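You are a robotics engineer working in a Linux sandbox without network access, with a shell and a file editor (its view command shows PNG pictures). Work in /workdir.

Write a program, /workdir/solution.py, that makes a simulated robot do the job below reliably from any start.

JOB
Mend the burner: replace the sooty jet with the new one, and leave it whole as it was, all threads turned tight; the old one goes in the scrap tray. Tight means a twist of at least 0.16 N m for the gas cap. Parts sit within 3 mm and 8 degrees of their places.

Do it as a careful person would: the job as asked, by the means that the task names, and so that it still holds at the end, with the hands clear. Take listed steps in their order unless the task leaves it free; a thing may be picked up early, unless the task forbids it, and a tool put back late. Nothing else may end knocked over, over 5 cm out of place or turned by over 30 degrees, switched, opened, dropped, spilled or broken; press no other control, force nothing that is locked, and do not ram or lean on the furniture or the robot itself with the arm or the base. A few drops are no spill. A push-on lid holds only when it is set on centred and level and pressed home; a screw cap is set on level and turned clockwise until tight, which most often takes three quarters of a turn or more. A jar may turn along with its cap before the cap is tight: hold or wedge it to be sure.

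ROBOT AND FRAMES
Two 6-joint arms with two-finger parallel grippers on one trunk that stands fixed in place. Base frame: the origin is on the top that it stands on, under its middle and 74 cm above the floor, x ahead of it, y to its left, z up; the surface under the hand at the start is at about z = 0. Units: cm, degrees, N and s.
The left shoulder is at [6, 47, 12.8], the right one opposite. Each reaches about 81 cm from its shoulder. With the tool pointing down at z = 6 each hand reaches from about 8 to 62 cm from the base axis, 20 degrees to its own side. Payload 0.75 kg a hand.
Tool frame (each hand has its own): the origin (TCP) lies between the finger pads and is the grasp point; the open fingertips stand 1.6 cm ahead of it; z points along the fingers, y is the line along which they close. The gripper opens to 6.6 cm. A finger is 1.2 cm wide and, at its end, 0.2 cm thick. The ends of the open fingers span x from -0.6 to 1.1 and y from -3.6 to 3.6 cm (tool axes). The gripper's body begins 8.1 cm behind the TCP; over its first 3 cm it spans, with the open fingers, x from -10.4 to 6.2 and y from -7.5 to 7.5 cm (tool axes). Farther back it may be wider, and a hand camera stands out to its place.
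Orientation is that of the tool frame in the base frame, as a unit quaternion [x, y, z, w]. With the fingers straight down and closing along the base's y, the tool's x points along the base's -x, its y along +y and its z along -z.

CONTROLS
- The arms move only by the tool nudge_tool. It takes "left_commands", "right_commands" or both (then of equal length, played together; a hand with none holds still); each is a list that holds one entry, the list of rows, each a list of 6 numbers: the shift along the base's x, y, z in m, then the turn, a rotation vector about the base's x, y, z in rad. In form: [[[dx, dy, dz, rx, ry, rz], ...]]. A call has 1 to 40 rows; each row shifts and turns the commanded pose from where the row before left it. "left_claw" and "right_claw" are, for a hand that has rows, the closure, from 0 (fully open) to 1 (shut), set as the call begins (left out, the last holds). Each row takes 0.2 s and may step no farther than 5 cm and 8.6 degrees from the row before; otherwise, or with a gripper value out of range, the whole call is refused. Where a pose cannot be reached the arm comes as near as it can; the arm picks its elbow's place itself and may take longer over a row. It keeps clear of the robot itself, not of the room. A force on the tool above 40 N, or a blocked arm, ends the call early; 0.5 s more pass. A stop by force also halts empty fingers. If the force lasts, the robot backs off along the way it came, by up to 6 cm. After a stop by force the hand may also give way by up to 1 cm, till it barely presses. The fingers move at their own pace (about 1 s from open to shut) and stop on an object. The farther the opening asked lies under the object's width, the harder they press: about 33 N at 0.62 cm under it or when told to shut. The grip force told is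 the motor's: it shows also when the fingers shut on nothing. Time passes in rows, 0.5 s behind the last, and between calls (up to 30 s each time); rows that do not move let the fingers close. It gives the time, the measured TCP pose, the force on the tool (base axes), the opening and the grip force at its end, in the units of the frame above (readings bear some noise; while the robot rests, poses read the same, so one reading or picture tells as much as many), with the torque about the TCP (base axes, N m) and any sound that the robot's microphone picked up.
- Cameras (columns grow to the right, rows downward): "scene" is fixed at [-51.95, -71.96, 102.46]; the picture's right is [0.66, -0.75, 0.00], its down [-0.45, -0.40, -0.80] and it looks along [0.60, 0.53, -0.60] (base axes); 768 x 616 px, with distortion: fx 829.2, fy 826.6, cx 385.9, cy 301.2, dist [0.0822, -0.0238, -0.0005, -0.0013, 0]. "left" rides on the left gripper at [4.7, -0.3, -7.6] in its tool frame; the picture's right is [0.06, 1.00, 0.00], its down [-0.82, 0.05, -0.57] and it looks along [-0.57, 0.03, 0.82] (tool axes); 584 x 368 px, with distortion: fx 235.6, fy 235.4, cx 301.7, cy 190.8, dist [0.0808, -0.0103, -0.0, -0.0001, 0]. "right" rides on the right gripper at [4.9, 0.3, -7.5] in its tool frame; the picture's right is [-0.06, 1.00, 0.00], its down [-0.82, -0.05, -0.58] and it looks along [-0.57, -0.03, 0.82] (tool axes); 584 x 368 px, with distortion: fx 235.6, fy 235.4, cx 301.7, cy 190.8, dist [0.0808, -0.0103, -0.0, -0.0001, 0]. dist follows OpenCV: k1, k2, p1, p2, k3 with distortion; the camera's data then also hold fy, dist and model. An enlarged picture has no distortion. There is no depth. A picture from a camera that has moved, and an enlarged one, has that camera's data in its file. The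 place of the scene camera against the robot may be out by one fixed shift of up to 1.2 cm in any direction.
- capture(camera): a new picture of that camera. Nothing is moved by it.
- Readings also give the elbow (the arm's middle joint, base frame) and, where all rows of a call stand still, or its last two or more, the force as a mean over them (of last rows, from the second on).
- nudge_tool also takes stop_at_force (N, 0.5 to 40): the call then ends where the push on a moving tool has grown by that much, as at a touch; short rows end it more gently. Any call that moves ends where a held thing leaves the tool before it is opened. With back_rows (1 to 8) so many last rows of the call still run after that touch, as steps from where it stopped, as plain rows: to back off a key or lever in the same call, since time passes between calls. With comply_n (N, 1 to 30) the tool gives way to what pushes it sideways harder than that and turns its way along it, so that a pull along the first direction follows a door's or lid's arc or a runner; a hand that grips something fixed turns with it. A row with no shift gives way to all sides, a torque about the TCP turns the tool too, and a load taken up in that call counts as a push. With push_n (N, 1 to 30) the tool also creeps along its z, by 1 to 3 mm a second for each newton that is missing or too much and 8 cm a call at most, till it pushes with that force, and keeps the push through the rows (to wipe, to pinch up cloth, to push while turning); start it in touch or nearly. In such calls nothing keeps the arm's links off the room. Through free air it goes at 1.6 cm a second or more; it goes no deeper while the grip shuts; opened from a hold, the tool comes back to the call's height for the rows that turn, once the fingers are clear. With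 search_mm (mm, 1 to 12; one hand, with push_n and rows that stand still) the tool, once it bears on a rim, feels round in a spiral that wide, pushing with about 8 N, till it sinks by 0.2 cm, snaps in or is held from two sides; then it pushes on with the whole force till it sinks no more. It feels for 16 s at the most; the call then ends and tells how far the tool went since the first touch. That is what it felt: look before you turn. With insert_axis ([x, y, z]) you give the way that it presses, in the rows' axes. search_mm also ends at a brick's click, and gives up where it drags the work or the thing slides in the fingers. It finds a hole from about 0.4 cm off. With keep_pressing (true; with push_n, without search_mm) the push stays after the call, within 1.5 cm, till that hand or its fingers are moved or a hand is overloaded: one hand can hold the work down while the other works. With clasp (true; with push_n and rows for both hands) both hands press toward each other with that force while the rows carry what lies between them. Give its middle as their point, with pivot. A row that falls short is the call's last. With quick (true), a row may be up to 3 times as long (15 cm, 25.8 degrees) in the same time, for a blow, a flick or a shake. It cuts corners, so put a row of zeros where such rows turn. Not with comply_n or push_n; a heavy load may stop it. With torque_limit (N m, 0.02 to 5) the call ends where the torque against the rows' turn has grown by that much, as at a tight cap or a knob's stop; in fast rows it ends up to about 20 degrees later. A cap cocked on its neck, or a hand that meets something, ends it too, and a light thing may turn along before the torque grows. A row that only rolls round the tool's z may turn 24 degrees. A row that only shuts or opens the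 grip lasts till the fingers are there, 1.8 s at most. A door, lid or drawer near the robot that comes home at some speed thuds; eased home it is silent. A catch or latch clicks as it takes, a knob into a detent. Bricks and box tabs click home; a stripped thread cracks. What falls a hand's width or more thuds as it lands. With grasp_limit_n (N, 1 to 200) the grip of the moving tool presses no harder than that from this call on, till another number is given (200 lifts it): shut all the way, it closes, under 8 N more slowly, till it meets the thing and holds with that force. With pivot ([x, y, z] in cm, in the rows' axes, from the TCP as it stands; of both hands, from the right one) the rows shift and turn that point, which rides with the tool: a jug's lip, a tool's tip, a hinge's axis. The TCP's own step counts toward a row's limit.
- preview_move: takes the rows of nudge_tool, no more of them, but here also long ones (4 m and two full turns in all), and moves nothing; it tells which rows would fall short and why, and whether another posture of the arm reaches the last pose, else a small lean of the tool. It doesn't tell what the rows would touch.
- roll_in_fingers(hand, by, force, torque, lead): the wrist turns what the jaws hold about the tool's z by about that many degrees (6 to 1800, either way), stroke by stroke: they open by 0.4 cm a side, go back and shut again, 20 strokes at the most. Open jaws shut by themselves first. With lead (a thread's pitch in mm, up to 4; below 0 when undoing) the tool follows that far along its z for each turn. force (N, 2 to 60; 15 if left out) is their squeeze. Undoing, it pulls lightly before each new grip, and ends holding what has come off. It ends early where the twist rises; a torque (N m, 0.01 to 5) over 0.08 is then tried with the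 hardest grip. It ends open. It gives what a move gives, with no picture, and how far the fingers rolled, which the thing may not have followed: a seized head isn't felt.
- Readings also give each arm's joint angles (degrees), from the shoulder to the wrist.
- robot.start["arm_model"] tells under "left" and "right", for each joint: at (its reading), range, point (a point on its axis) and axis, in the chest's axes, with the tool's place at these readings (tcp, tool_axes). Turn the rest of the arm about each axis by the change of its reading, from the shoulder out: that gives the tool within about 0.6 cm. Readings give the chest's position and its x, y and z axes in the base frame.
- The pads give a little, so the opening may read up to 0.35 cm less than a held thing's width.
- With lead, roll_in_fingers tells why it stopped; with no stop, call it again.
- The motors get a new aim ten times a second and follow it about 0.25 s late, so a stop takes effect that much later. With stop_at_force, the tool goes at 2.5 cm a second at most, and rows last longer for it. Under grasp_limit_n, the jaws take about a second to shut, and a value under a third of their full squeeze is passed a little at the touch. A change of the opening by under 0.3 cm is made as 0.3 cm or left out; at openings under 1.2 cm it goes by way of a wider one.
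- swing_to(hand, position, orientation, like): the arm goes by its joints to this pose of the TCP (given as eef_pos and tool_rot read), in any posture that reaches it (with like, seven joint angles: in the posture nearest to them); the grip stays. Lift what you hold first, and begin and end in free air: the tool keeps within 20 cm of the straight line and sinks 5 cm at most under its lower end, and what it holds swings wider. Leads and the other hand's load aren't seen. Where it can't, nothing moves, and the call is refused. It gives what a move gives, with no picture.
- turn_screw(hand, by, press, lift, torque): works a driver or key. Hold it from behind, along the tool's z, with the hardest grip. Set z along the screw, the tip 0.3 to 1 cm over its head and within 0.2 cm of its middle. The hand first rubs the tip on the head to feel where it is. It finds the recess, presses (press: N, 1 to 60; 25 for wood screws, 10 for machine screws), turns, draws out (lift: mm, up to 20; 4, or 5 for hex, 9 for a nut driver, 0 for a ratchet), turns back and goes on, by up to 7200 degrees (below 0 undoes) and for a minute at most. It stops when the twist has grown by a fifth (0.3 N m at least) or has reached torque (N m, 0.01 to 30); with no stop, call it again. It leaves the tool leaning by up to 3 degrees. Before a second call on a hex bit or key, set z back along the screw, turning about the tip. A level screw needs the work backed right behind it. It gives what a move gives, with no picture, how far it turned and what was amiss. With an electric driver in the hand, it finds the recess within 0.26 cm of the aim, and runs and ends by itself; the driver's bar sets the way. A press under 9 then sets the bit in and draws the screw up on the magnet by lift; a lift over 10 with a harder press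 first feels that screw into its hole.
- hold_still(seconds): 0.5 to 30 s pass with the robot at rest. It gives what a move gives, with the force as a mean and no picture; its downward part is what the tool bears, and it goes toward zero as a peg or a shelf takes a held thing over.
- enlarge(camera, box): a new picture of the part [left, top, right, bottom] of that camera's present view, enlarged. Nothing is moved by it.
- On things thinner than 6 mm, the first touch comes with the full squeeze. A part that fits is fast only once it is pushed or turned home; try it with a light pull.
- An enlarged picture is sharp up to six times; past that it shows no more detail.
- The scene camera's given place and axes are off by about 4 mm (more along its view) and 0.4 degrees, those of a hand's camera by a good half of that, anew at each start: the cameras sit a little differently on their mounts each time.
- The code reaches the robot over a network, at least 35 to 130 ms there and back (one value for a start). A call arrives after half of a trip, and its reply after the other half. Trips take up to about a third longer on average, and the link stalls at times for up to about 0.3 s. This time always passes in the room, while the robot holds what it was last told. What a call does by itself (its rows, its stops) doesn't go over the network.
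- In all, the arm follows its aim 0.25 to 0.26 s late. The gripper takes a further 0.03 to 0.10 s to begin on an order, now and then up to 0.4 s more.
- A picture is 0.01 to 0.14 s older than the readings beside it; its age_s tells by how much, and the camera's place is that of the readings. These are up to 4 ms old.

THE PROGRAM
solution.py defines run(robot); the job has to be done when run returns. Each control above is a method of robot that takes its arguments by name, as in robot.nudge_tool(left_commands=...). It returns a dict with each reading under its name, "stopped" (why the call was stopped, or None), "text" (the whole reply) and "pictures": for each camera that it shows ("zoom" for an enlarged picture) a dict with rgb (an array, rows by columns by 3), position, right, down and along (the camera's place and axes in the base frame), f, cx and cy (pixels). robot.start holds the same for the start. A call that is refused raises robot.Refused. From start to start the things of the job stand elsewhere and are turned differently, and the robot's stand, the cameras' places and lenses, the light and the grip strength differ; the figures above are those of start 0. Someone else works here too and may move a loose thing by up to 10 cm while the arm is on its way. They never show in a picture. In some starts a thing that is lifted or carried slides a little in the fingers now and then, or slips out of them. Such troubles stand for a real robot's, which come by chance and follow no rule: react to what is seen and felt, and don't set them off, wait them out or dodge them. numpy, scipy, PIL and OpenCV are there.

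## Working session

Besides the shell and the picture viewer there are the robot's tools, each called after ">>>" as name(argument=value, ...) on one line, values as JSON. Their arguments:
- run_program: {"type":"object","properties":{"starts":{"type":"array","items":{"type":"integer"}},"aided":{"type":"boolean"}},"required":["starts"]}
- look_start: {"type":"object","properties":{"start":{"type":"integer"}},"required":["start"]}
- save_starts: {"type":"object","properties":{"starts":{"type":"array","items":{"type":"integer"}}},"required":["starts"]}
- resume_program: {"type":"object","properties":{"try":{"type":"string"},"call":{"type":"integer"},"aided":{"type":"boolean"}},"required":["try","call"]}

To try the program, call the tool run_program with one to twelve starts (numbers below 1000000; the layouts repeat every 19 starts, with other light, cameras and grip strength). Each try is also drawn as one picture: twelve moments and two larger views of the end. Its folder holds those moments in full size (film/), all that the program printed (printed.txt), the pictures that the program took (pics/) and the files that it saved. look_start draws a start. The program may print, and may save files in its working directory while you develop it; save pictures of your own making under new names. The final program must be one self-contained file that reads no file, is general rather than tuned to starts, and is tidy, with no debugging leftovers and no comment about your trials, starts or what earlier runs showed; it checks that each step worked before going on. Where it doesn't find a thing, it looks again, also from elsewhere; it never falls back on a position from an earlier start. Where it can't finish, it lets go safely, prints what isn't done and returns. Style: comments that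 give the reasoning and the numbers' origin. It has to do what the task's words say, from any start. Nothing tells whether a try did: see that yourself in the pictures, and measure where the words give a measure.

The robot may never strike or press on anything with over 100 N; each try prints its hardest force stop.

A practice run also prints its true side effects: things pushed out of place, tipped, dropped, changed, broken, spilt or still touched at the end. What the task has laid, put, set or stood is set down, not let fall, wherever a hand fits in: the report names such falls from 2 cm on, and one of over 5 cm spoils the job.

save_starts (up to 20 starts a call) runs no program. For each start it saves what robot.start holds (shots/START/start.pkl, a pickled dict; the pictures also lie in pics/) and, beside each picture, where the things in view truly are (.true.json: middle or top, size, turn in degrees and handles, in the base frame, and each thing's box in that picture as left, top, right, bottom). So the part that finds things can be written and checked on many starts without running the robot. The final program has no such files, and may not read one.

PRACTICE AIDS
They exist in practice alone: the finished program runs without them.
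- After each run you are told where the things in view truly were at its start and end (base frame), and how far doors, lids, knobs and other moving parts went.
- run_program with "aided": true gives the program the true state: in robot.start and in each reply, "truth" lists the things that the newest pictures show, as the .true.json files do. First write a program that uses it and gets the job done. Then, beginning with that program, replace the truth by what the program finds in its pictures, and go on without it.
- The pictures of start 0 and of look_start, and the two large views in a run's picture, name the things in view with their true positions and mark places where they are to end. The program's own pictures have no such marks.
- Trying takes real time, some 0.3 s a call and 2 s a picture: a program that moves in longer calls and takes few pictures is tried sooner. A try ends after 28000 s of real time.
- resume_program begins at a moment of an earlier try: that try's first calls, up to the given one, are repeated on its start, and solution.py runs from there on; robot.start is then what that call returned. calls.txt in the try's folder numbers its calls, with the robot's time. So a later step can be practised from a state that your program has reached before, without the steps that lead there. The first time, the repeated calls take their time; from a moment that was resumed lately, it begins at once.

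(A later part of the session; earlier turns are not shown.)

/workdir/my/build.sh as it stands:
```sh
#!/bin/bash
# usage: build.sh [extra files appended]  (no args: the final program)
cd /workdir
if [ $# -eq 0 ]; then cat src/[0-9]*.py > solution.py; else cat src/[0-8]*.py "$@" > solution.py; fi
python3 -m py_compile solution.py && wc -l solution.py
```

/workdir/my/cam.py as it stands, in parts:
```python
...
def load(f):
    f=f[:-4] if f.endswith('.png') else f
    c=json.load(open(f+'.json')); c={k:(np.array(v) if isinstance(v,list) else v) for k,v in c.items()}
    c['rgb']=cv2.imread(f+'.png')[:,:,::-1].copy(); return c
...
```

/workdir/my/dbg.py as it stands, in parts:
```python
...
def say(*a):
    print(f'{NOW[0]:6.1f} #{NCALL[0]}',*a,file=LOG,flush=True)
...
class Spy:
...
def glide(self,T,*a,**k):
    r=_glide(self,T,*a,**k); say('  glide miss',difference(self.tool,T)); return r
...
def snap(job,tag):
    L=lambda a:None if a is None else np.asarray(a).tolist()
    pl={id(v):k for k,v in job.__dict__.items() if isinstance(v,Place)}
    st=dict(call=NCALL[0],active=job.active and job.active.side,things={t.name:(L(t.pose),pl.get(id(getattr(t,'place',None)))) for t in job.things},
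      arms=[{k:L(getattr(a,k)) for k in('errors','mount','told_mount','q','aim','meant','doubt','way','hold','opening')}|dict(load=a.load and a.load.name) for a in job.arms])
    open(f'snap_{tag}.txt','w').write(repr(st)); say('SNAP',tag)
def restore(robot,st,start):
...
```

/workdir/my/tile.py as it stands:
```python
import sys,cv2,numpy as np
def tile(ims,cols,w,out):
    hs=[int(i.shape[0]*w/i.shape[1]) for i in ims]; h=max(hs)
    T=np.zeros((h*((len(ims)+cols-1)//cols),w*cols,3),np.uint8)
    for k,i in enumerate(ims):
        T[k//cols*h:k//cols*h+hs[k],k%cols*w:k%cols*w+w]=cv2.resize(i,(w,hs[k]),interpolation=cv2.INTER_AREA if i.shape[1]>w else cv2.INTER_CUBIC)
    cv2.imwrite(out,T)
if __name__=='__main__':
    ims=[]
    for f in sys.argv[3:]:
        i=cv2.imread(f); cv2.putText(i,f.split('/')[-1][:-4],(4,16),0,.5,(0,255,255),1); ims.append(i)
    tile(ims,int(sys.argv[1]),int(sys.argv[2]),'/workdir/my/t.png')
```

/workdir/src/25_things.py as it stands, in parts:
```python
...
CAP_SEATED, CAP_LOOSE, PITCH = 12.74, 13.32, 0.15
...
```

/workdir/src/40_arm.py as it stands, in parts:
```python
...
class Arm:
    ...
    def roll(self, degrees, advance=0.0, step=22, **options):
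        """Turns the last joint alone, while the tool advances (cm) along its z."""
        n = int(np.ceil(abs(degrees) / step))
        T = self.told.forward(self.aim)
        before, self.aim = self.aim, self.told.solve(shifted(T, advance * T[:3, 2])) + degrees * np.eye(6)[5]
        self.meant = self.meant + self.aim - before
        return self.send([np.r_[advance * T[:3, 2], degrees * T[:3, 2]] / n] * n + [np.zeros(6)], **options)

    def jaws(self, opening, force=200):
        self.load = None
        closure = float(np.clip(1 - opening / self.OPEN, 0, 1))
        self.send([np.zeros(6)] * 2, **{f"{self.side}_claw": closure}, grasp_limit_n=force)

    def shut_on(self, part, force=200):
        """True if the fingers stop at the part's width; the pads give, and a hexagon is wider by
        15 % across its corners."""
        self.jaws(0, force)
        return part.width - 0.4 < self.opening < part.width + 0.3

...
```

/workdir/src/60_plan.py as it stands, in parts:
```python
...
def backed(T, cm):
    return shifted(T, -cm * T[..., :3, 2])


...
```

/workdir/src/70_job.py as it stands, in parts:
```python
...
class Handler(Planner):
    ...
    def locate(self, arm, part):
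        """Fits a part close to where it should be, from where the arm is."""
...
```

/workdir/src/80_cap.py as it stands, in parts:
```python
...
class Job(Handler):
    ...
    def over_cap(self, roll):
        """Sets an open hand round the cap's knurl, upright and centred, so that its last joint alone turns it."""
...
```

```bash
cd /workdir; cut -c1-220 runs/016_start0/log.txt | grep -v "travel miss\|glide miss\|nudge . [0-9]*  F" | sed -n '/SNAP filterout/,$p' | head -230
```

```text
 246.5 #137 SNAP filterout
 246.5 #137 > pick sooty jet
 246.5 #137   grasp left slant -70 spread 1.80 lean 70 side -0 [-42.  22. 101. -80.  72. -65.] 
 246.5 #137 > park right
 255.6 #140     nudge l 2 {'left_claw': 0.48} F [-2.  4.  2.] Tz -0.24 op 3.36 
 255.6 #141   fit39 BURNER sup 0.89 at [27.13  1.88 13.77] moved [ 0.07  0.06 -0.11] rot [ 0.  0. -0.] z [ 0. -0.  1.] 0.1s
 255.6 #142   fit40 OLD_JET sup 0.98 at [27.11  1.9  12.82] moved [0.04 0.1  0.04] rot [-0.   0.1  0. ] z [0. 0. 1.] 0.1s
 262.1 #144   home_in 0.12 [ 0.09 -0.07  0.16] [-0.02  0.02  0.01] rot [ 0.2 -0.1  0.2]
 263.5 #145     nudge l 2 {'left_claw': 1.0} F [-11.   8.   2.] Tz 0.16 op 1.5 
 268.4 #147 > put left
 274.1 #149   fit41 TRAY sup 0.53 at [28.04 37.71  1.41] moved [ 0.89 -0.25 -0.1 ] rot [-0.  -0.   0.1] z [-0. -0.  1.] 0.2s
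 274.1 #149 > seek scrap tray
 277.4 #153   fit42 TRAY sup 0.85 at [28.02 37.89  1.51] moved [ 1.62 -0.91  0.01] rot [ 0.  -0.  -0.5] z [-0. -0.  1.] 0.2s
 280.6 #155   fit43 TRAY sup 0.47 at [27.52 37.73  1.41] moved [-0.5  -0.16 -0.1 ] rot [-0.   0.   0.4] z [ 0. -0.  1.] 0.2s
 280.6 #155 > seek scrap tray
 283.9 #159   fit44 TRAY sup 0.82 at [27.98 37.9   1.5 ] moved [ 1.58 -0.5   0.  ] rot [ 0.  -0.  -0.3] z [-0. -0.  1.] 0.2s
 287.1 #161   fit45 TRAY sup 0.47 at [27.52 37.72  1.42] moved [-0.47 -0.18 -0.08] rot [-0.   0.   0.3] z [0. 0. 1.] 0.2s
 287.1 #161 > seek scrap tray
 290.5 #165   fit46 TRAY sup 0.84 at [27.98 37.91  1.49] moved [ 1.58 -0.89 -0.01] rot [ 0.  -0.  -0.2] z [-0. -0.  1.] 0.2s
 293.7 #167   fit47 TRAY sup 0.41 at [27.3  37.71  1.41] moved [-0.67 -0.19 -0.07] rot [-0.   0.1  0.1] z [ 0. -0.  1.] 0.2s
 293.7 #167 > seek scrap tray
 297.0 #171   fit48 TRAY sup 0.88 at [27.97 37.88  1.48] moved [ 1.57 -0.52 -0.02] rot [ 0.  -0.  -0.4] z [-0. -0.  1.] 0.1s
 300.2 #173   fit49 TRAY sup 0.44 at [27.53 37.69  1.41] moved [-0.43 -0.19 -0.07] rot [-0.   0.   0.4] z [ 0. -0.  1.] 0.2s
 300.2 #173 > seek scrap tray
 303.5 #177   fit50 TRAY sup 0.87 at [27.97 37.91  1.48] moved [ 1.57 -0.49 -0.02] rot [ 0.  -0.  -0.4] z [-0. -0.  1.] 0.1s
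 306.7 #179   fit51 TRAY sup 0.41 at [27.31 37.72  1.41] moved [-0.66 -0.19 -0.07] rot [-0.   0.1  0.3] z [0. 0. 1.] 0.3s
 306.7 #179 > seek scrap tray
 310.1 #183   fit52 TRAY sup 0.85 at [27.96 37.92  1.47] moved [ 1.56 -0.88 -0.03] rot [ 0.  -0.  -0.2] z [-0. -0.  1.] 0.2s
 314.1 #185   fit53 OLD_JET sup 1.00 at [46.08 42.    3.18] moved [ 0.04  0.01 -0.17] rot [-0.3  2.8  0.1] z [-0.98 -0.    0.2 ] 0.1s
 316.9 #186   home_in 0.3 [ 0.04 -0.01 -0.01] rot [ 0.1 -0.1 -0. ]
 319.6 #188     nudge l 2 {'left_claw': 0.48} F [-4.  1.  4.] Tz -0.02 op 3.4 
 321.8 #190   fit54 OLD_JET sup 0.94 at [46.04 42.38  0.54] moved [ 0.04  0.4  -0.11] rot [-0.   0.6 -5.3] z [-0.98  0.09  0.16] 0.1s
 321.8 #190 > pick sooty jet
 321.8 #190   grasp left slant -80 spread 1.80 lean 1 side 0 [ -6.  17. 110.  -1.  54.  -5.] 
 325.2 #192     nudge l 2 {'left_claw': 0.48} F [-10.  -1.   0.] Tz -0.04 op 3.4 
 325.2 #193   fit55 OLD_JET sup 0.96 at [46.11 42.4   0.57] moved [0.07 0.02 0.03] rot [ 0.6 -0.1 -0.2] z [-0.98  0.09  0.16] 0.1s
 328.1 #194   home_in 0.12 [-0.02 -0.03 -0.04] rot [-0.2  0.3 -0. ]
 329.3 #195     nudge l 2 {'left_claw': 1.0} F [2. 0. 7.] Tz -0.06 op 1.73 
 333.2 #197 > put left
 337.7 #199   fit56 TRAY sup 0.65 at [27.47 37.71  1.43] moved [-0.49 -0.22 -0.04] rot [-0.  -0.1 -0.1] z [-0. -0.  1.] 0.2s
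 337.7 #200   fit57 OLD_JET sup 0.99 at [27.97 37.92  3.72] moved [ 0.04  0.04 -0.12] rot [-0.7  1.6  1. ] z [-0.98 -0.01  0.17] 0.1s
 340.6 #201   home_in 0.3 [-0.05  0.05  0.04] rot [-0.1 -0.2  0.1]
 343.1 #203     nudge l 2 {'left_claw': 0.48} F [1. 1. 7.] Tz -0.02 op 3.43 
 345.1 #205   fit58 OLD_JET sup 0.97 at [27.49 37.8   1.02] moved [-0.01  0.06  0.05] rot [ 0.2  0.6 -0.2] z [-0.99  0.    0.16] 0.1s
 345.1 #205 SNAP oldout
 345.1 #205 > pick new jet
 345.1 #205   grasp left slant -90 spread 1.40 lean 22 side 14 [-75.  53.  46.  16.  97.   4.] 
 356.4 #207     nudge l 2 {'left_claw': 0.55} F [-5. 27. -2.] Tz -0.13 op 3.04 
 356.4 #208   fit59 NEW_JET sup 0.82 at [24.25 -4.8   0.93] moved [-0.16 -0.33  0.04] rot [ 3.2 -0.5  1. ] z [-0.14  0.94  0.32] 0.2s
 356.4 #208   grasp right slant -90 spread 1.80 lean 24 side 14 [ 70.  19. 109.  -8.  27. 159.] 
 356.4 #208 > park left
 368.9 #211     nudge r 2 {'right_claw': 0.48} F [ 0. -0.  6.] Tz -0.05 op 3.4 
 368.9 #212   fit60 NEW_JET sup 0.81 at [24.28 -4.63  0.95] moved [0.03 0.16 0.02] rot [ 0.4 -2.1 -1.1] z [-0.13  0.94  0.32] 0.3s
 372.1 #213   home_in 0.12 [0.02 0.01 0.04] rot [-0.2  0.2 -0. ]
 373.4 #214     nudge r 2 {'right_claw': 1.0} F [ -5. -11.   2.] Tz 0.01 op 1.5 
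 377.3 #216 > put right
 381.3 #218     hold_ r 0 {'seconds': 0.8} F [-1. -0.  1.] Tz 0.03 op 0.0 
 381.3 #218 > find_again new jet
 381.3 #218 > seek new jet
 383.6 #222   fit61 NEW_JET sup 0.98 at [18.37 -5.04  0.58] moved [-0.03  0.16 -0.04] rot [  0.7  -1.1 -65.5] z [ 0.41 -0.9   0.16] 0.3s
 383.6 #222 > pick new jet
 383.6 #222   grasp right slant -70 spread 1.40 lean 11 side 0 [ 68.  18. 109.  12.  44. -55.] 
 392.0 #224     nudge r 2 {'right_claw': 0.55} F [-2. -6.  2.] Tz -0.05 op 2.99 
 392.0 #225   fit62 NEW_JET sup 0.99 at [18.26 -5.1   0.59] moved [-0.11 -0.07  0.01] rot [0.6 0.1 0.2] z [ 0.41 -0.9   0.15] 0.1s
 398.7 #227   home_in 0.12 [-0.08  0.11 -0.02] [ 0.03 -0.11  0.08] rot [-0.  -0.2 -0.1]
 399.9 #228     nudge r 2 {'right_claw': 1.0} F [-0. -2.  5.] Tz 0.07 op 1.73 
 403.8 #230 > put right
 412.1 #232   fit63 BURNER sup 0.87 at [27.17  1.74 13.79] moved [ 0.11 -0.08 -0.09] rot [-0.  -0.1 -0. ] z [-0.  0.  1.] 0.2s
 412.1 #233   fit64 NEW_JET sup 0.99 at [27.11  1.69 18.69] moved [-0.05 -0.13 -0.28] rot [-1.3  2.  -0.6] z [0.03 0.03 1.  ] 0.1s
 412.1 #233 > insert right
 418.3 #235   home_in 0.08 [ 0.09  0.03 -0.07] [0.01 0.07 0.03] rot [ 0.3 -0.  -0. ]
 422.2 #237     nudge r 2 {'right_claw': 0.48} F [-0.  0.  4.] Tz 0.27 op 3.43 
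 424.4 #239   fit65 BURNER sup 0.92 at [27.02  1.84 13.94] moved [-0.04  0.02  0.06] rot [ 0.  -0.1 -0. ] z [-0. -0.  1.] 0.2s
 424.4 #240   fit66 NEW_JET sup 0.87 at [27.12  1.82 12.79] moved [ 0.06 -0.    0.01] rot [0.2 0.  0.3] z [ 0. -0.  1.] 0.1s
 424.4 #240 SNAP newin
 424.4 #240 > pick gas filter
 424.4 #240   grasp right slant -15 spread 1.80 lean 15 side 0 [ 27.  -4. 130.   1.  67.  -3.] 
 430.5 #242     nudge r 2 {'right_claw': 0.49} F [10.  6. -3.] Tz -0.05 op 3.43 
 430.5 #243   fit67 RACK sup 0.91 at [ 26.82 -31.17   4.33] moved [-0.08  0.    0.01] rot [ 0.  -0.   0.1] z [ 0. -0.  1.] 0.1s
 430.5 #244   fit68 FILTER sup 0.97 at [ 26.83 -36.26   4.69] moved [-0.01  0.01 -0.  ] rot [ 0.  -0.   1.5] z [-0. -0.  1.] 0.1s
 433.7 #245   home_in 0.12 [-0.05  0.02  0.14] rot [ 0.2 -0.4  0.1]
 435.0 #246     nudge r 2 {'right_claw': 1.0} F [-5. -2.  2.] Tz -0.03 op 1.4 
 438.8 #248 > put right
 442.8 #250   fit69 BURNER sup 0.97 at [27.09  1.85 13.95] moved [0.04 0.03 0.07] rot [ 0.1 -0.   0. ] z [-0. -0.  1.] 0.2s
 442.8 #251   fit70 NEW_JET sup 0.86 at [27.1   1.7  12.84] moved [-0.01 -0.12  0.04] rot [ 0.  -0.4 -0.2] z [-0.01 -0.    1.  ] 0.3s
 442.8 #252   fit71 FILTER sup 0.46 at [27.04  1.81 18.82] moved [ 0.04 -0.07  0.07] rot [-0.1  0.8  0. ] z [ 0.02 -0.    1.  ] 0.2s
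 442.8 #252   fit72 FILTER sup 0.59 at [27.03  2.   18.86] moved [0.03 0.12 0.11] rot [21.6  4.8  6. ] z [ 0.11 -0.37  0.92] 0.3s
 442.8 #252   fit73 FILTER sup 0.46 at [27.04  1.81 18.82] moved [ 0.04 -0.07  0.07] rot [-0.1  0.8  0. ] z [ 0.02 -0.    1.  ] 0.1s
 442.8 #252 > insert right
 449.4 #254   home_in 0.08 [ 0.04  0.01 -0.31] [ 0.05  0.04 -0.07] rot [-0.2  0.  -0.2]
 457.5 #256     nudge r 2 {'push_n': 6, 'search_mm': 3, 'insert_axis': [0, 0, -1]} F [ 7. 13.  8.] Tz 0.09 op 1.4 STOP stopped in row 2 (right hand): it sank and bears again, or is held from two sides; the commanded pose
left_eef_pos: [29.71, 47.13, 31.99]
left_tool_rot: [-0.038, 0.999, -0.003, -0.018]
left_contact_force: [-0.5, -0.3, -0.5]
left_mean force: [-0.08, -0.17, 0.01]
left_ft_torque: [0.01, 0.0, 0.0]
left_opening: 3.04
left_finger_force: 0.0
left_joint angles: [-0.7, -19.2, 0.0, 92.0, 0.5, 109.3, 3.8]
left_elbow: [1.81, 46.9, 43.09]
right_eef_pos: [26.59, 2.5, 17.66]
right_tool_rot: [0.48, 0.861, 0.114, -0.126]
right_contact_force: [6.9, 13.2, 8.4]
right_mean force: [4.7, 7.99, 9.76]
right_ft_torque: [-0.4, 0.13, 0.09]
right_opening: 1.4
right_finger_force: 33.3
right_joint angles: [62.2, 26.6, 0.0, 64.3, 14.6, 75.7, 118.4]
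right_elbow: [14.81, -30.41, 37.02]
right joints allow a turn about the tool's z of: [50.0, -290.0]
the right tool went since the first touch: [-0.25, 0.37, -0.68]
chest position: [0.01, 0.01, 12.8]
chest axes: [[1.0, 0.0, 0.0], [0.0, 1.0, 0.0], [0.0, 0.0, 1.0]]
stopped in row 2 (right hand): it sank and bears again, or is held from two sides; the commanded pose is now the measured one
 458.9 #257     hold_ r 0 {'seconds': 0.8} F [5. 9. 6.] Tz 0.11 op 1.4 
 460.2 #258     nudge r 2 {'right_claw': 0.49} F [ 5. 10.  5.] Tz 0.05 op 3.4 
 462.6 #260   fit74 BURNER sup 0.95 at [27.04  1.82 13.89] moved [-0.01 -0.    0.01] rot [-0.  -0.  -0.1] z [-0.  0.  1.] 0.2s
 462.6 #261   fit75 NEW_JET sup 0.87 at [27.11  1.86 12.8 ] moved [ 0.01  0.17 -0.04] rot [ 0.  -0.   0.9] z [-0.01 -0.    1.  ] 0.1s
 462.6 #262   fit76 FILTER sup 0.86 at [27.08  1.87 15.69] moved [-0.    0.18 -0.07] rot [-0.   0.   2.8] z [-0.01 -0.    1.  ] 0.1s
 462.6 #262 SNAP filterin
 462.6 #262 > pick gas cap
 462.6 #262   grasp left slant -15 spread 1.80 lean 15 side -0 [-82.  10. 118.   0.  70.  -1.] 
 462.6 #262 > park right
 473.5 #265     nudge l 2 {'left_claw': 0.24} F [2. 2. 4.] Tz -0.02 op 5.04 
 473.5 #266   fit77 CAP sup 0.00 at [ 9.9  17.97  3.3 ] moved [0. 0. 0.] rot [0. 0. 0.] z [ 0. -0.  1.] 0.2s
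 473.5 #266 > find_again gas cap
 473.5 #266 > seek gas cap
 476.4 #270   fit78 CAP sup 0.99 at [12.9  27.23  3.03] moved [-0.3  -0.37  1.41] rot [-65.  -72.  -65.5] z [-0.01 -0.    1.  ] 0.4s
 476.4 #270   grasp left slant -15 spread 1.80 lean 15 side 0 [-69.  -3. 136.  -1.  65.  -5.] 
 481.3 #272     nudge l 2 {'left_claw': 0.24} F [-1. -1.  7.] Tz 0.08 op 5.04 
 481.3 #273   fit79 CAP sup 1.00 at [12.8  27.09  3.02] moved [-0.09 -0.14 -0.  ] rot [-0.1  0.3 -1.6] z [-0. -0.  1.] 0.1s
 487.8 #275   home_in 0.12 [ 0.13  0.01 -0.12] [ 0.04 -0.01  0.01] rot [-0.1  0.1 -0.1]
 489.1 #276     nudge l 2 {'left_claw': 1.0} F [ 3. -1.  7.] Tz 0.03 op 3.13 
 492.7 #278 > put left
 497.1 #280   fit80 BURNER sup 0.95 at [27.06  1.82 13.99] moved [0.   0.   0.11] rot [-0.  -0.1  0. ] z [-0.  0.  1.] 0.1s
 497.1 #281   fit81 CAP sup 0.95 at [26.97  1.79 22.13] moved [ 0.03 -0.01  0.08] rot [-0.3 -0.   3.4] z [0. 0. 1.] 0.1s
 497.1 #281 > insert left
 502.9 #283   home_in 0.08 [ 0.08  0.01 -0.5 ] [-0.05 -0.05 -0.11] rot [-0.  -0.  -0.1]
 509.9 #285     nudge l 2 {'push_n': 6, 'search_mm': 3, 'insert_axis': [0, 0, -1]} F [  3. -12.   8.] Tz 0.12 op 3.13 STOP stopped in row 2 (left hand): it sank and bears again, or is held from two sides; the commanded p
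left_eef_pos: [26.81, 2.79, 17.24]
left_tool_rot: [0.991, 0.044, 0.127, 0.002]
left_contact_force: [3.1, -11.8, 8.0]
left_mean force: [-0.95, -0.31, 8.87]
left_ft_torque: [0.47, 0.15, 0.12]
left_opening: 3.13
left_finger_force: 33.0
left_joint angles: [70.5, 22.8, 0.0, 70.2, -14.1, 82.6, -103.3]
left_elbow: [11.71, 30.89, 38.09]
right_eef_pos: [29.84, -46.58, 33.35]
right_tool_rot: [-0.025, 0.999, 0.019, 0.009]
right_contact_force: [0.3, -1.1, 0.2]
right_mean force: [3.05, 0.08, 0.98]
right_ft_torque: [0.02, 0.06, 0.06]
right_opening: 3.4
right_finger_force: 0.0
right_joint angles: [-0.9, -20.0, 0.0, 90.0, 2.4, 109.1, -3.1]
right_elbow: [1.31, -46.88, 42.99]
left joints allow a turn about the tool's z of: [70.0, -270.0]
the left tool went since the first touch: [-0.07, -0.06, -1.42]
chest position: [0.01, 0.01, 12.8]
chest axes: [[1.0, 0.0, 0.0], [0.0, 1.0, 0.0], [0.0, 0.0, 1.0]]
stopped in row 2 (left hand): it sank and bears again, or is held from two sides; the commanded pose is now the measured one
 511.3 #286     hold_ l 0 {'seconds': 0.8} F [  4. -11.   7.] Tz 0.08 op 3.13 
 515.2 #289   fit82 BURNER sup 0.95 at [27.04  1.84 13.97] moved [-0.01  0.02  0.09] rot [-0. -0.  0.] z [-0.  0.  1.] 0.1s
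 515.2 #290   fit83 CAP sup 1.00 at [26.91  1.71 22.96] moved [-0.03 -0.02  0.06] rot [ 1.  -2.   3.6] z [-0.04 -0.    1.  ] 0.1s
 515.2 #290 > insert left
 523.4 #293   home_in 0.08 [0.01 0.11 0.36] [-0.01 -0.01  0.14] [ 0.05  0.02 -0.04] rot [0.  0.  0.1]
 532.9 #295     nudge l 2 {'push_n': 6, 'search_mm': 3, 'insert_axis': [0, 0, -1]} F [ 2. -6.  4.] Tz 0.05 op 3.08 STOP stopped in row 2 (left hand): it sank and bears again, or is held from two sides; the commanded pose
left_eef_pos: [27.09, 2.8, 16.5]
left_tool_rot: [0.992, 0.045, 0.114, 0.014]
left_contact_force: [2.0, -5.7, 4.1]
left_mean force: [0.75, -1.36, 8.74]
left_ft_torque: [0.29, 0.11, 0.05]
left_opening: 3.08
left_finger_force: 33.3
left_joint angles: [69.4, 22.4, 0.0, 71.9, -12.2, 80.2, -104.0]
left_elbow: [12.0, 31.09, 38.3]
right_eef_pos: [29.84, -46.62, 33.34]
right_tool_rot: [-0.025, 0.999, 0.019, 0.009]
right_contact_force: [0.5, 0.4, 0.9]
right_mean force: [0.14, 0.36, 0.2]
right_ft_torque: [0.03, 0.04, 0.0]
right_opening: 3.4
right_finger_force: 0.0
right_joint angles: [-1.0, -20.0, 0.0, 90.1, 2.4, 109.1, -3.1]
right_elbow: [1.31, -46.88, 42.99]
left joints allow a turn about the tool's z of: [70.0, -280.0]
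the left tool went since the first touch: [0.19, -0.08, -0.76]
chest position: [0.01, 0.01, 12.8]
chest axes: [[1.0, 0.0, 0.0], [0.0, 1.0, 0.0], [0.0, 0.0, 1.0]]
stopped in row 2 (left hand): it sank and bears again, or is held from two sides; the commanded pose is now the measured one
 534.2 #296     hold_ l 0 {'seconds': 0.8} F [ 2. -5.  3.] Tz 0.13 op 3.08 
 535.4 #297     nudge l 2 {'left_claw': 0.24} F [ 2. -4.  2.] Tz 0.06 op 5.08 
 537.5 #299   fit84 BURNER sup 0.99 at [27.08  1.86 13.89] moved [0.02 0.04 0.01] rot [-0. -0.  0.] z [-0.  0.  1.] 0.2s
 537.5 #300   fit85 CAP sup 0.99 at [27.07  1.79 16.36] moved [ 0.01 -0.03  0.  ] rot [-0.2  0.3  2.7] z [0. 0. 1.] 0.1s
 537.5 #300 SNAP capon
```

```bash
cd /workdir; python3 my/tile.py 2 700 runs/016_start0/fit041a_TRAY.jpg runs/016_start0/fit042a_TRAY.jpg runs/016_start0/fit056a_TRAY.jpg runs/016_start4/fit034a_TRAY.jpg runs/016_start4/fit018a_TRAY.jpg runs/016_start0/fit071a_FILTER.jpg; cat runs/016_start0/printed.txt | tail -20; python3 - <<'E'
import json,glob
for s in (0,4,7,13):
    f=sorted(glob.glob(f'shots/{s}/pics/*scene*.true.json'))[0]
    for t in json.load(open(f)) if isinstance(json.load(open(f)),list) else json.load(open(f)).get('things',[]):
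        if 'tray' in t['name'] or s==0: print(s,{k:v for k,v in t.items() if k!='box'})
E
```

```text
0 {'name': 'new jet', 'centre': [24.2, -4.5, 1.0], 'size': [1.6, 1.8, 5.0], 'yaw': 98.0, 'tilt': 71, 'foot_top_z': [-0.6, 2.6]}
0 {'name': 'gas cap', 'centre': [27.0, 2.0, 15.8], 'size': [3.2, 3.2, 6.1], 'yaw': -90.0, 'tilt': 0, 'foot_top_z': [12.7, 18.8]}
0 {'name': 'scrap tray', 'top': [27.0, 38.0, 0.4], 'size': [12.4, 9.4], 'yaw': -90.0}
0 {'name': 'leaflet', 'centre': [52.1, 1.7, 13.3], 'size': [42.0, 19.3, 26.5], 'yaw': -92.0, 'tilt': 0, 'foot_top_z': [0.0, 26.5]}
0 {'name': 'scrap tray', 'centre': [27.0, 38.0, 1.4], 'size': [13.0, 10.0, 2.8], 'yaw': -90.0, 'tilt': 0, 'foot_top_z': [0.0, 2.8]}
4 {'name': 'scrap tray', 'top': [22.0, 23.0, 0.4], 'size': [12.4, 9.4], 'yaw': -90.0}
4 {'name': 'scrap tray', 'centre': [22.0, 23.0, 1.4], 'size': [13.0, 10.0, 2.8], 'yaw': -90.0, 'tilt': 0, 'foot_top_z': [0.0, 2.8]}
7 {'name': 'scrap tray', 'top': [22.0, 33.0, 0.4], 'size': [12.4, 9.4], 'yaw': -90.0}
7 {'name': 'scrap tray', 'centre': [22.0, 33.0, 1.4], 'size': [13.0, 10.0, 2.8], 'yaw': -90.0, 'tilt': 0, 'foot_top_z': [0.0, 2.8]}
13 {'name': 'scrap tray', 'top': [22.0, 33.0, 0.4], 'size': [12.4, 9.4], 'yaw': -90.0}
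13 {'name': 'scrap tray', 'centre': [22.0, 33.0, 1.4], 'size': [13.0, 10.0, 2.8], 'yaw': -90.0, 'tilt': 0, 'foot_top_z': [0.0, 2.8]}
```

View /workdir/my/t.png

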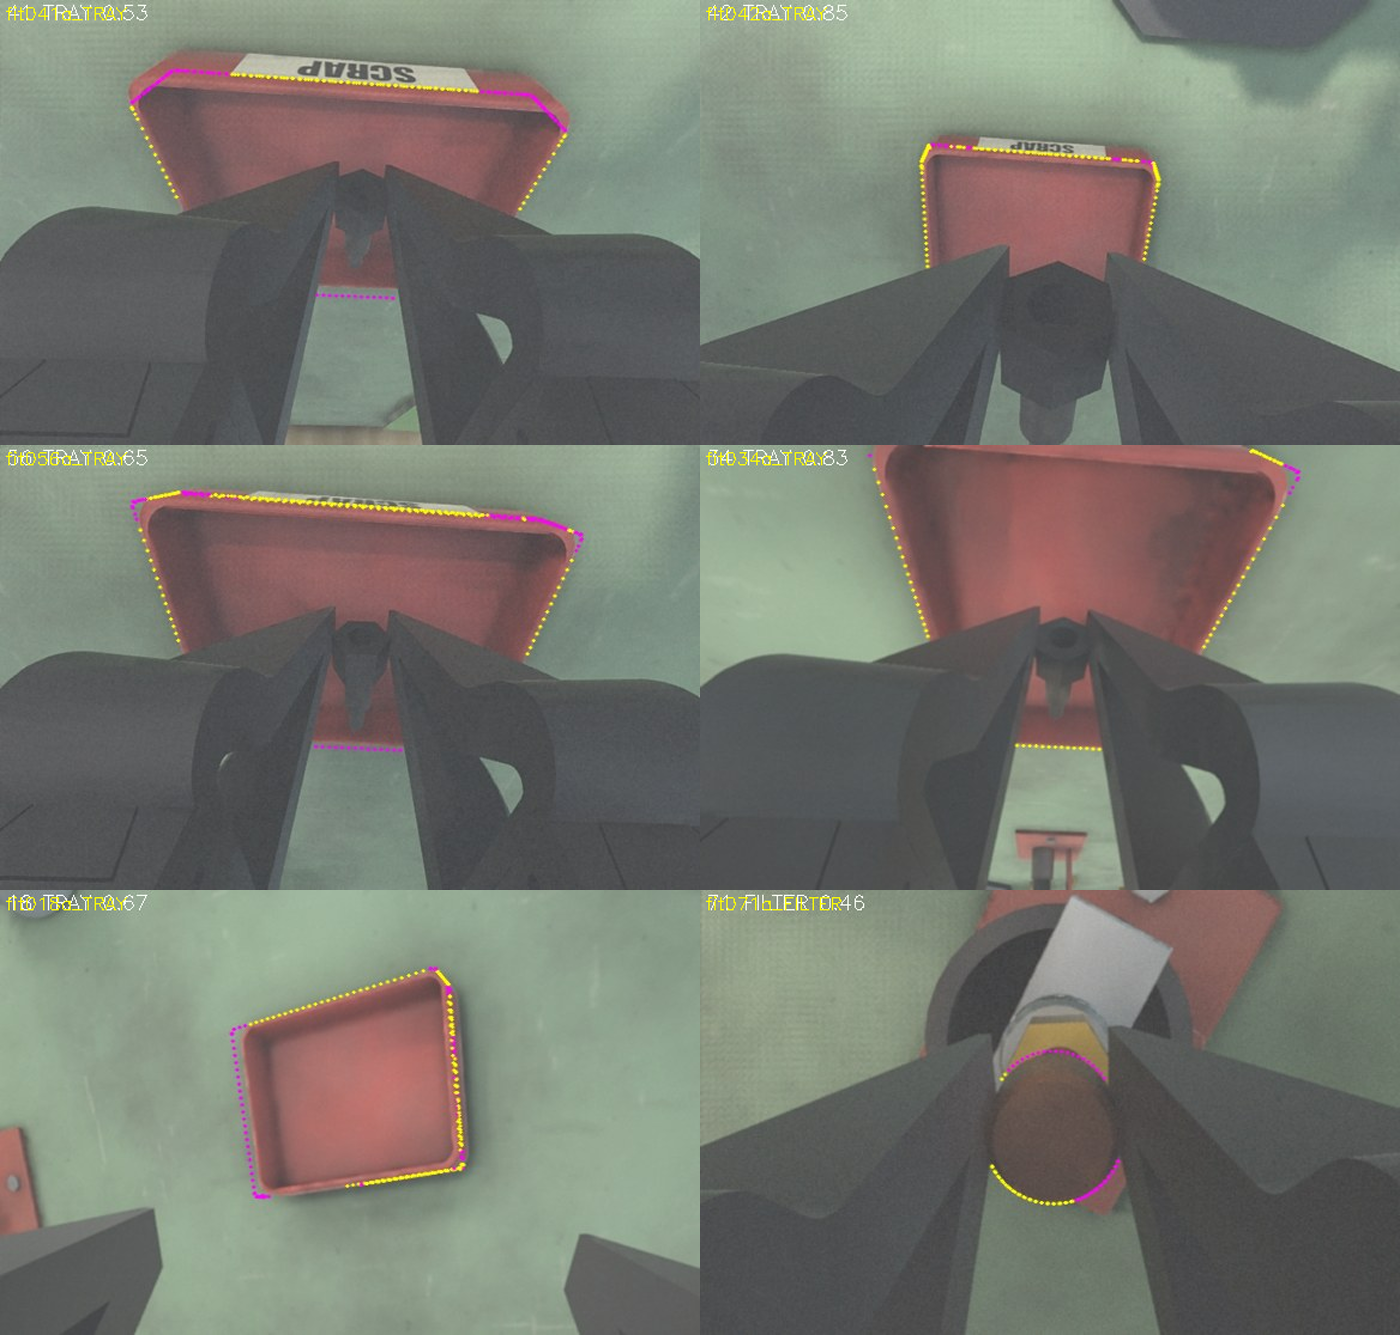

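```bash
cd /workdir; tail -3 runs/016_start4/calls.txt | cut -c1-200; cat > my/mkresume.py <<'E'
"""usage: mkresume.py runs/NNN_startS TAG  -> my/res.py with ST and START; prints the call number"""
import sys,pickle,numpy as np,json,glob
run,tag=sys.argv[1:3]
s=int(run.rstrip('/').split('start')[-1])
st=open(f'{run}/snap_{tag}.txt').read()
try: start=eval(open(f'{run}/snap_start.txt').read())
except FileNotFoundError:
    d=pickle.load(open(f'shots/{s}/start.pkl','rb'))
    L=lambda v:{k:L(x) for k,x in v.items() if k not in('rgb','truth','text')} if isinstance(v,dict) else np.asarray(v).tolist()
    start=L(d)
open('my/res.py','w').write(f"ST={st}\nSTART={start!r}\nfor _p in START['pictures'].values(): _p['rgb']=np.zeros((368,584,3),np.uint8)\n")
print('call',eval(st)['call'])
E
python3 my/mkresume.py runs/016_start4 capon
cat > my/e6.py <<'E'

def run(robot):
    robot=Spy(robot); j=restore(robot,ST,START)
    try:
        cap=j.cap
        def truth():
            robot.capture(camera='scene'); t=robot.truth.get('gas cap'); say('   truth',t and {k:t[k] for k in ('centre','yaw','tilt','foot_top_z')})
        truth()
        arm=j.over_cap(-160); done=0
        for stroke in range(6):
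            if stroke: arm.roll(-320)
            arm.shut_on(cap); t0=arm.twist
            for k in range(8):
                q0=arm.q[5]
                ok=arm.roll(40,PITCH/9,step=10,torque_limit=0.1); done+=arm.q[5]-q0
                say('  turned',round(done,1),'twist',round(arm.twist,2))
                if not ok: break
            truth()
            if not ok: break
            arm.jaws(cap.width+2)
        snap(j,'snug')
        for k in range(30):
            q0=arm.q[5]
            if arm.q[5]>168:
                arm.jaws(cap.width+2); arm.roll(-200); arm.shut_on(cap); q0=arm.q[5]
            arm.roll(2.5); done+=arm.q[5]-q0
            say('  turned',round(done,1),'aim-q',round(arm.aim[5]-arm.q[5],1),'twist',round(arm.twist,2))
            if k%5==4: truth()
        arm.jaws(cap.width+2); arm.glide(backed(arm.tool,4.5)); j.locate(arm,cap); truth()
    except Exception: print(traceback.format_exc()); say(traceback.format_exc())
E
my/build.sh my/dbg.py my/res.py my/e6.py
```

```text
194 375.8 s nudge_tool
195 375.8 s enlarge
196 376.1 s enlarge
call 196
1626 solution.py
```

>>> resume_program(try="016_start4", call=196, aided=true)

```text
start 4: the program ran to its end; ended at 518 s after 103 calls; force stops 0; side effects: none; picture: runs/017_start4/film.png
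truly, at the start (base frame, cm): new jet middle [27.9, -34.2, 0.6], turned 101.0 degrees; gas cap middle [22.0, -13.0, 15.8], turned -90.0 degrees; scrap tray top [22.0, 23.0, 0.4], turned -90.0 degrees; leaflet middle [57.2, -23.5, 13.3], turned -81.0 degrees; scrap tray middle [22.0, 23.0, 1.4], turned -90.0 degrees
truly, at the end (base frame, cm): gas cap middle [22.0, -13.0, 15.8], turned 71.0 degrees; sooty jet middle [22.2, 22.8, 1.0], turned 170.0 degrees; scrap tray top [22.0, 23.0, 0.4], turned -90.0 degrees; leaflet middle [57.2, -23.5, 13.3], turned -81.0 degrees; scrap tray middle [22.0, 23.0, 1.4], turned -90.0 degrees
```

```bash
cd /workdir; cut -c1-230 runs/017_start4/log.txt | python3 -c "
import sys,re
L=sys.stdin.read().split('\n')
prev=''
for l in L:
    if 'turned' in l: print(l, '|', prev[prev.find(' F '):])
    elif ' nudge' in l and 'claw' not in l: prev=l
    else: print(l)
"
```

```text
   0.0 #197    truth {'centre': [22.0, -13.0, 16.4], 'yaw': 74.0, 'tilt': 0, 'foot_top_z': [13.3, 19.4]}
   0.0 #197 > over_cap
 381.9 #198   travel miss [ 0.14  0.04  0.66 -0.85  0.42 -0.16]
 383.1 #199     nudge r 2 {'right_claw': 0.0} F [-2. -2.  1.] Tz 0.0 op 6.6 
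 383.1 #200   fit1 BURNER sup 0.94 at [ 22.63 -13.03  13.93] moved [0.08 0.04 0.05] rot [ 0.2 -0.1  0.1] z [-0. -0.  1.] 0.2s
 383.1 #201   fit2 CAP sup 0.99 at [ 22.57 -13.08  16.39] moved [ 0.03 -0.01  0.02] rot [-0.1  0.1 -1.5] z [ 0. -0.  1.] 0.1s
 390.4 #203   home_in 0.08 [-0.06 -0.08 -0.08] [-0.02 -0.04  0.04] rot [ 0.1 -0.  -0. ]
 392.0 #204     nudge r 2 {'right_claw': 1.0} F [-1.  1.  6.] Tz -0.02 op 3.15 
 394.0 #205   turned 39.4 twist -0.09 |  F [-2. -2.  3.] Tz 0.08 op 3.15 
 395.6 #206   turned 79.5 twist -0.06 |  F [-2. -1.  5.] Tz 0.06 op 3.15 
 397.1 #207   turned 119.2 twist -0.1 |  F [-1.  1.  6.] Tz 0.1 op 3.15 
 398.7 #208   turned 159.6 twist -0.04 |  F [-1. -3.  2.] Tz 0.04 op 3.15 
 400.4 #209   turned 199.8 twist -0.08 |  F [-1. -5.  0.] Tz 0.07 op 3.15 
 402.7 #210   turned 239.6 twist -0.06 |  F [-1. -1.  3.] Tz 0.06 op 3.15 
 404.3 #211   turned 279.7 twist -0.05 |  F [-1. -5.  0.] Tz 0.05 op 3.15 
 406.0 #212   turned 319.5 twist -0.06 |  F [-2. -5.  0.] Tz 0.05 op 3.15 
 406.0 #213    truth {'centre': [22.0, -13.0, 16.2], 'yaw': 115.0, 'tilt': 0, 'foot_top_z': [13.2, 19.3]}
 407.7 #214     nudge r 2 {'right_claw': 0.21} F [ 1. -0.  0.] Tz -0.04 op 5.24 
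 413.0 #216     nudge r 2 {'right_claw': 1.0} F [-2. -2.  2.] Tz -0.11 op 3.04 
 415.4 #217   turned 358.8 twist -0.07 |  F [-2. -3.  2.] Tz 0.07 op 3.04 
 416.9 #218   turned 399.0 twist -0.09 |  F [-2. -5.  0.] Tz 0.1 op 3.04 
 418.5 #219   turned 438.5 twist -0.07 |  F [0. 2. 8.] Tz 0.07 op 3.04 
 420.1 #220   turned 478.9 twist -0.05 |  F [-2. -2.  2.] Tz 0.04 op 3.04 
 421.7 #221   turned 519.0 twist -0.1 |  F [-1. -1.  5.] Tz 0.09 op 3.04 
 423.2 #222   turned 559.2 twist -0.06 |  F [2. 2. 6.] Tz 0.05 op 3.04 
 424.8 #223   turned 599.2 twist -0.08 |  F [2. 2. 5.] Tz 0.07 op 3.04 
 426.4 #224   turned 639.1 twist -0.11 |  F [-4. -6. -0.] Tz 0.11 op 3.04 
 426.4 #225    truth {'centre': [22.0, -13.0, 16.1], 'yaw': 158.0, 'tilt': 0, 'foot_top_z': [13.0, 19.2]}
 428.1 #226     nudge r 2 {'right_claw': 0.21} F [0. 1. 0.] Tz 0.01 op 5.25 
 433.2 #228     nudge r 2 {'right_claw': 1.0} F [-2. -1.  2.] Tz -0.05 op 3.13 
 435.6 #229   turned 678.6 twist -0.15 |  F [ -6. -10.  -1.] Tz 0.15 op 3.13 
 437.1 #230   turned 718.9 twist -0.06 |  F [-3. -4. -0.] Tz 0.05 op 3.13 
 438.7 #231   turned 758.9 twist -0.07 |  F [1. 3. 2.] Tz 0.05 op 3.13 
 440.3 #232   turned 798.5 twist -0.08 |  F [4. 5. 5.] Tz 0.06 op 3.13 
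 441.9 #233   turned 838.9 twist -0.06 |  F [3. 4. 4.] Tz 0.05 op 3.13 
 443.5 #234   turned 878.8 twist -0.08 |  F [2. 1. 2.] Tz 0.07 op 3.13 
 445.0 #235   turned 918.8 twist -0.07 |  F [-0. -0.  0.] Tz 0.07 op 3.13 
 446.6 #236   turned 959.0 twist -0.09 |  F [-3. -5. -0.] Tz 0.09 op 3.13 
 446.6 #237    truth {'centre': [22.0, -13.0, 16.0], 'yaw': -162.0, 'tilt': 0, 'foot_top_z': [12.9, 19.0]}
 448.3 #238     nudge r 2 {'right_claw': 0.21} F [1. 1. 1.] Tz 0.04 op 5.24 
 453.4 #240     nudge r 2 {'right_claw': 1.0} F [-3. -4.  0.] Tz -0.05 op 3.09 
 455.8 #241   turned 998.4 twist -0.1 |  F [-1.  3.  2.] Tz 0.1 op 3.09 
 457.4 #242   turned 1038.1 twist -0.07 |  F [-0.  3.  1.] Tz 0.07 op 3.09 
 458.9 #243   turned 1078.6 twist -0.05 |  F [-1.  0.  0.] Tz 0.04 op 3.09 
 460.5 #244   turned 1118.5 twist -0.09 |  F [2. 7. 4.] Tz 0.09 op 3.09 
 462.1 #245   turned 1158.3 twist -0.09 |  F [-2. -1. -0.] Tz 0.09 op 3.06 
 463.7 #246   turned 1198.6 twist -0.07 |  F [-2. -2.  0.] Tz 0.07 op 3.06 
 465.2 #247   turned 1238.7 twist -0.1 |  F [-1. -1.  0.] Tz 0.1 op 3.04 
 466.8 #248   turned 1278.5 twist -0.09 |  F [-3. -7.  0.] Tz 0.09 op 3.04 
 466.8 #249    truth {'centre': [22.0, -13.0, 15.8], 'yaw': -114.0, 'tilt': 0, 'foot_top_z': [12.8, 18.9]}
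 468.5 #250     nudge r 2 {'right_claw': 0.21} F [-0.  0.  1.] Tz -0.02 op 5.25 
 473.8 #252     nudge r 2 {'right_claw': 1.0} F [-4. -6. -1.] Tz 0.05 op 3.13 
 476.2 #253   turned 1318.0 twist -0.09 |  F [-2. -4. -0.] Tz 0.09 op 3.13 
 477.8 #254   turned 1357.6 twist -0.04 |  F [-0.  4.  1.] Tz 0.05 op 3.13 
 479.3 #255   turned 1398.0 twist -0.09 |  F [-1. -1.  0.] Tz 0.09 op 3.13 
 480.9 #256   turned 1437.5 twist -0.28 |  F [-0. -1.  1.] Tz 0.27 op 3.13 
 483.0 #257   turned 1476.2 twist 0.27 |  F [-0. -2.  0.] Tz -0.27 op 3.04 STOP stopped in row 5 (right hand): the torque grew by the amount asked; the commanded pose is now the measured one
 483.0 #258    truth {'centre': [22.0, -13.0, 15.8], 'yaw': 71.0, 'tilt': 0, 'foot_top_z': [12.7, 18.8]}
 483.0 #258 SNAP snug
 484.0 #259   turned 1476.2 aim-q 2.4 twist -0.35 |  F [-2. -5.  2.] Tz 0.34 op 3.04 
 485.0 #260   turned 1477.6 aim-q 3.6 twist -0.65 |  F [-1. -4.  0.] Tz 0.65 op 3.06 
 486.0 #261   turned 1480.6 aim-q 3.1 twist -0.65 |  F [2. 2. 7.] Tz 0.64 op 3.09 
 486.9 #262   turned 1482.9 aim-q 3.3 twist -0.66 |  F [2. 4. 8.] Tz 0.65 op 3.11 
 487.9 #263   turned 1485.7 aim-q 3.0 twist -0.55 |  F [-2. -2.  1.] Tz 0.55 op 3.13 
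 487.9 #264    truth {'centre': [22.0, -13.0, 15.8], 'yaw': 71.0, 'tilt': 0, 'foot_top_z': [12.7, 18.8]}
 488.9 #265   turned 1488.5 aim-q 2.7 twist -0.51 |  F [-3. -2.  1.] Tz 0.51 op 3.13 
 489.9 #266   turned 1492.1 aim-q 1.6 twist -0.23 |  F [-3.  1.  3.] Tz 0.23 op 3.09 
 490.9 #267   turned 1494.7 aim-q 1.5 twist -0.26 |  F [-4. -4.  0.] Tz 0.25 op 3.06 
 491.9 #268   turned 1497.2 aim-q 1.5 twist -0.24 |  F [-5. -5.  0.] Tz 0.23 op 3.04 
 492.9 #269   turned 1499.0 aim-q 2.2 twist -0.39 |  F [ -8. -10.  -0.] Tz 0.39 op 3.03 
 492.9 #270    truth {'centre': [22.0, -13.0, 15.8], 'yaw': 71.0, 'tilt': 0, 'foot_top_z': [12.7, 18.8]}
 493.9 #271   turned 1501.2 aim-q 2.4 twist -0.49 |  F [-3. -1.  6.] Tz 0.47 op 3.03 
 494.9 #272   turned 1503.9 aim-q 2.3 twist -0.51 |  F [-4. -2.  3.] Tz 0.51 op 3.03 
 495.9 #273   turned 1507.8 aim-q 0.9 twist -0.14 |  F [-7. -5. -1.] Tz 0.13 op 2.98 
 496.9 #274   turned 1509.1 aim-q 2.1 twist -0.45 |  F [-10. -13.  -1.] Tz 0.45 op 2.98 
 497.8 #275   turned 1512.0 aim-q 1.7 twist -0.38 |  F [-7. -3.  2.] Tz 0.36 op 2.91 
 497.8 #276    truth {'centre': [22.0, -13.0, 15.8], 'yaw': 71.0, 'tilt': 0, 'foot_top_z': [12.7, 18.8]}
 499.1 #277   turned 1515.2 aim-q 1.0 twist -0.16 |  F [-11. -10.  -0.] Tz 0.16 op 2.84 
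 500.1 #278   turned 1518.1 aim-q 0.6 twist -0.06 |  F [-13. -11.  -2.] Tz 0.07 op 2.79 
 501.1 #279   turned 1520.2 aim-q 1.0 twist -0.21 |  F [-9. -2. -0.] Tz 0.21 op 2.75 
 502.0 #280   turned 1522.2 aim-q 1.5 twist -0.2 |  F [-9. -1.  1.] Tz 0.21 op 2.7 
 503.0 #281   turned 1524.8 aim-q 1.4 twist -0.28 |  F [-9. -3.  0.] Tz 0.26 op 2.69 
 503.0 #282    truth {'centre': [22.0, -13.0, 15.8], 'yaw': 71.0, 'tilt': 0, 'foot_top_z': [12.7, 18.8]}
 504.1 #283   turned 1527.0 aim-q 1.7 twist -0.42 |  F [-9. -0.  0.] Tz 0.41 op 2.65 
 505.2 #284   turned 1529.4 aim-q 1.8 twist -0.36 |  F [-11.  -3.  -0.] Tz 0.36 op 2.64 
 506.1 #285   turned 1531.3 aim-q 2.4 twist -0.53 |  F [-11.  -3.  -0.] Tz 0.53 op 2.62 
 507.1 #286   turned 1534.9 aim-q 1.3 twist -0.3 |  F [-9.  4. -1.] Tz 0.31 op 2.57 
 508.1 #287   turned 1537.2 aim-q 1.4 twist -0.26 |  F [-7.  9. -0.] Tz 0.26 op 2.48 
 508.1 #288    truth {'centre': [22.0, -13.0, 15.8], 'yaw': 71.0, 'tilt': 0, 'foot_top_z': [12.7, 18.8]}
 509.1 #289   turned 1539.4 aim-q 1.8 twist -0.33 |  F [-11.   1.  -3.] Tz 0.34 op 2.47 
 510.1 #290   turned 1541.5 aim-q 2.2 twist -0.54 |  F [-7.  6. -3.] Tz 0.53 op 2.43 
 511.1 #291   turned 1544.1 aim-q 2.1 twist -0.56 |  F [-7.  7.  0.] Tz 0.56 op 2.41 
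 512.0 #292   turned 1547.2 aim-q 1.5 twist -0.38 |  F [-6. 11. -3.] Tz 0.38 op 2.31 
 513.0 #293   turned 1549.9 aim-q 1.3 twist -0.36 |  F [-8. 11. -4.] Tz 0.37 op 2.26 
 513.0 #294    truth {'centre': [22.0, -13.0, 15.8], 'yaw': 71.0, 'tilt': 0, 'foot_top_z': [12.7, 18.8]}
 514.5 #295     nudge r 2 {'right_claw': 0.21} F [2. 4. 0.] Tz 0.01 op 5.24 
 517.1 #296   glide miss [ 0.13  0.07  0.53 -0.21 -1.02  1.04]
 517.1 #297   fit3 BURNER sup 0.96 at [ 22.49 -13.04  13.86] moved [-0.07  0.02 -0.02] rot [ 0.   0.2 -0. ] z [ 0. -0.  1.] 0.1s
 517.1 #298   fit4 CAP sup 0.99 at [ 22.46 -12.91  16.18] moved [-0.11  0.17 -0.21] rot [-0.5 -0.4  0.9] z [-0.01  0.01  1.  ] 0.1s
 517.1 #299    truth {'centre': [22.0, -13.0, 15.8], 'yaw': 71.0, 'tilt': 0, 'foot_top_z': [12.7, 18.8]}
```

```bash
cd /workdir
cat my/dev.py | head -40; ls runs/016_start0/pics | sed -n 1,12p; ls runs/016_start0/pics | grep -E "^(149|153|199)"
```

```text
import json,glob,sys,os,pickle,time
sys.path.insert(0,'/workdir/my')
from tile import tile
for _f in sorted(glob.glob('/workdir/src/[0-8]*.py')): exec(compile(open(_f).read(),_f,'exec'))
np.set_printoptions(precision=3,suppress=True,linewidth=200)
def loadpic(f):
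    f=f[:-4] if f.endswith('.png') else f
    if not os.path.exists(f+'.json'):
        a,b=f.split("/"); f=(glob.glob(f"/workdir/runs/{a}/pics/{b}*.json") or glob.glob(f"/workdir/runs/{a}*/pics/{b}*.json"))[0][:-5]
    c=json.load(open(f+'.json')); c['rgb']=cv2.imread(f+'.png')[:,:,::-1].copy(); return Picture(c)
def overlay(p,scene,k=2,text='',only=None):
    im=cv2.resize(p.rgb[:,:,::-1],None,fx=k,fy=k,interpolation=cv2.INTER_CUBIC)
    im=(255*(im/255.)**.75).astype(np.uint8)
    for i,(pieces,T) in enumerate(scene[:only]):
        if not any(q.outline for q in pieces): continue
        o=Outline(p,pieces,T,scene[:i]+scene[i+1:])
        if not len(o.points): continue
        px,n=o.place(T); m,_,w=o.match(T,3)
        for a,b,c in zip(px,m,w):
            ok=c>.3 and np.linalg.norm(a-b)<1.5
            cv2.circle(im,tuple(((a+.5)*k*16-8).astype(int)),int(16*max(1,k*.7)),(0,255,255) if ok else (255,0,255),-1,cv2.LINE_AA,4)
    cv2.putText(im,text,(5,14*k),0,.45*k,(255,255,255),k)
    return im
def truths(s):
    d={}
    for f in glob.glob(f'/workdir/shots/{s}/pics/*.true.json'):
        j=json.load(open(f))
        for t in (j if isinstance(j,list) else j.get('things',j.get('truth',[]))):
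            if 'centre' in t: d[t['name']]=t
    return d
000_left.json
000_left.png
000_right.json
000_right.png
000_scene.json
000_scene.png
003_scene.json
003_scene.png
004_scene.json
004_scene.png
006_left.json
006_left.png
149_zoom.json
149_zoom.png
199_zoom.json
199_zoom.png
```

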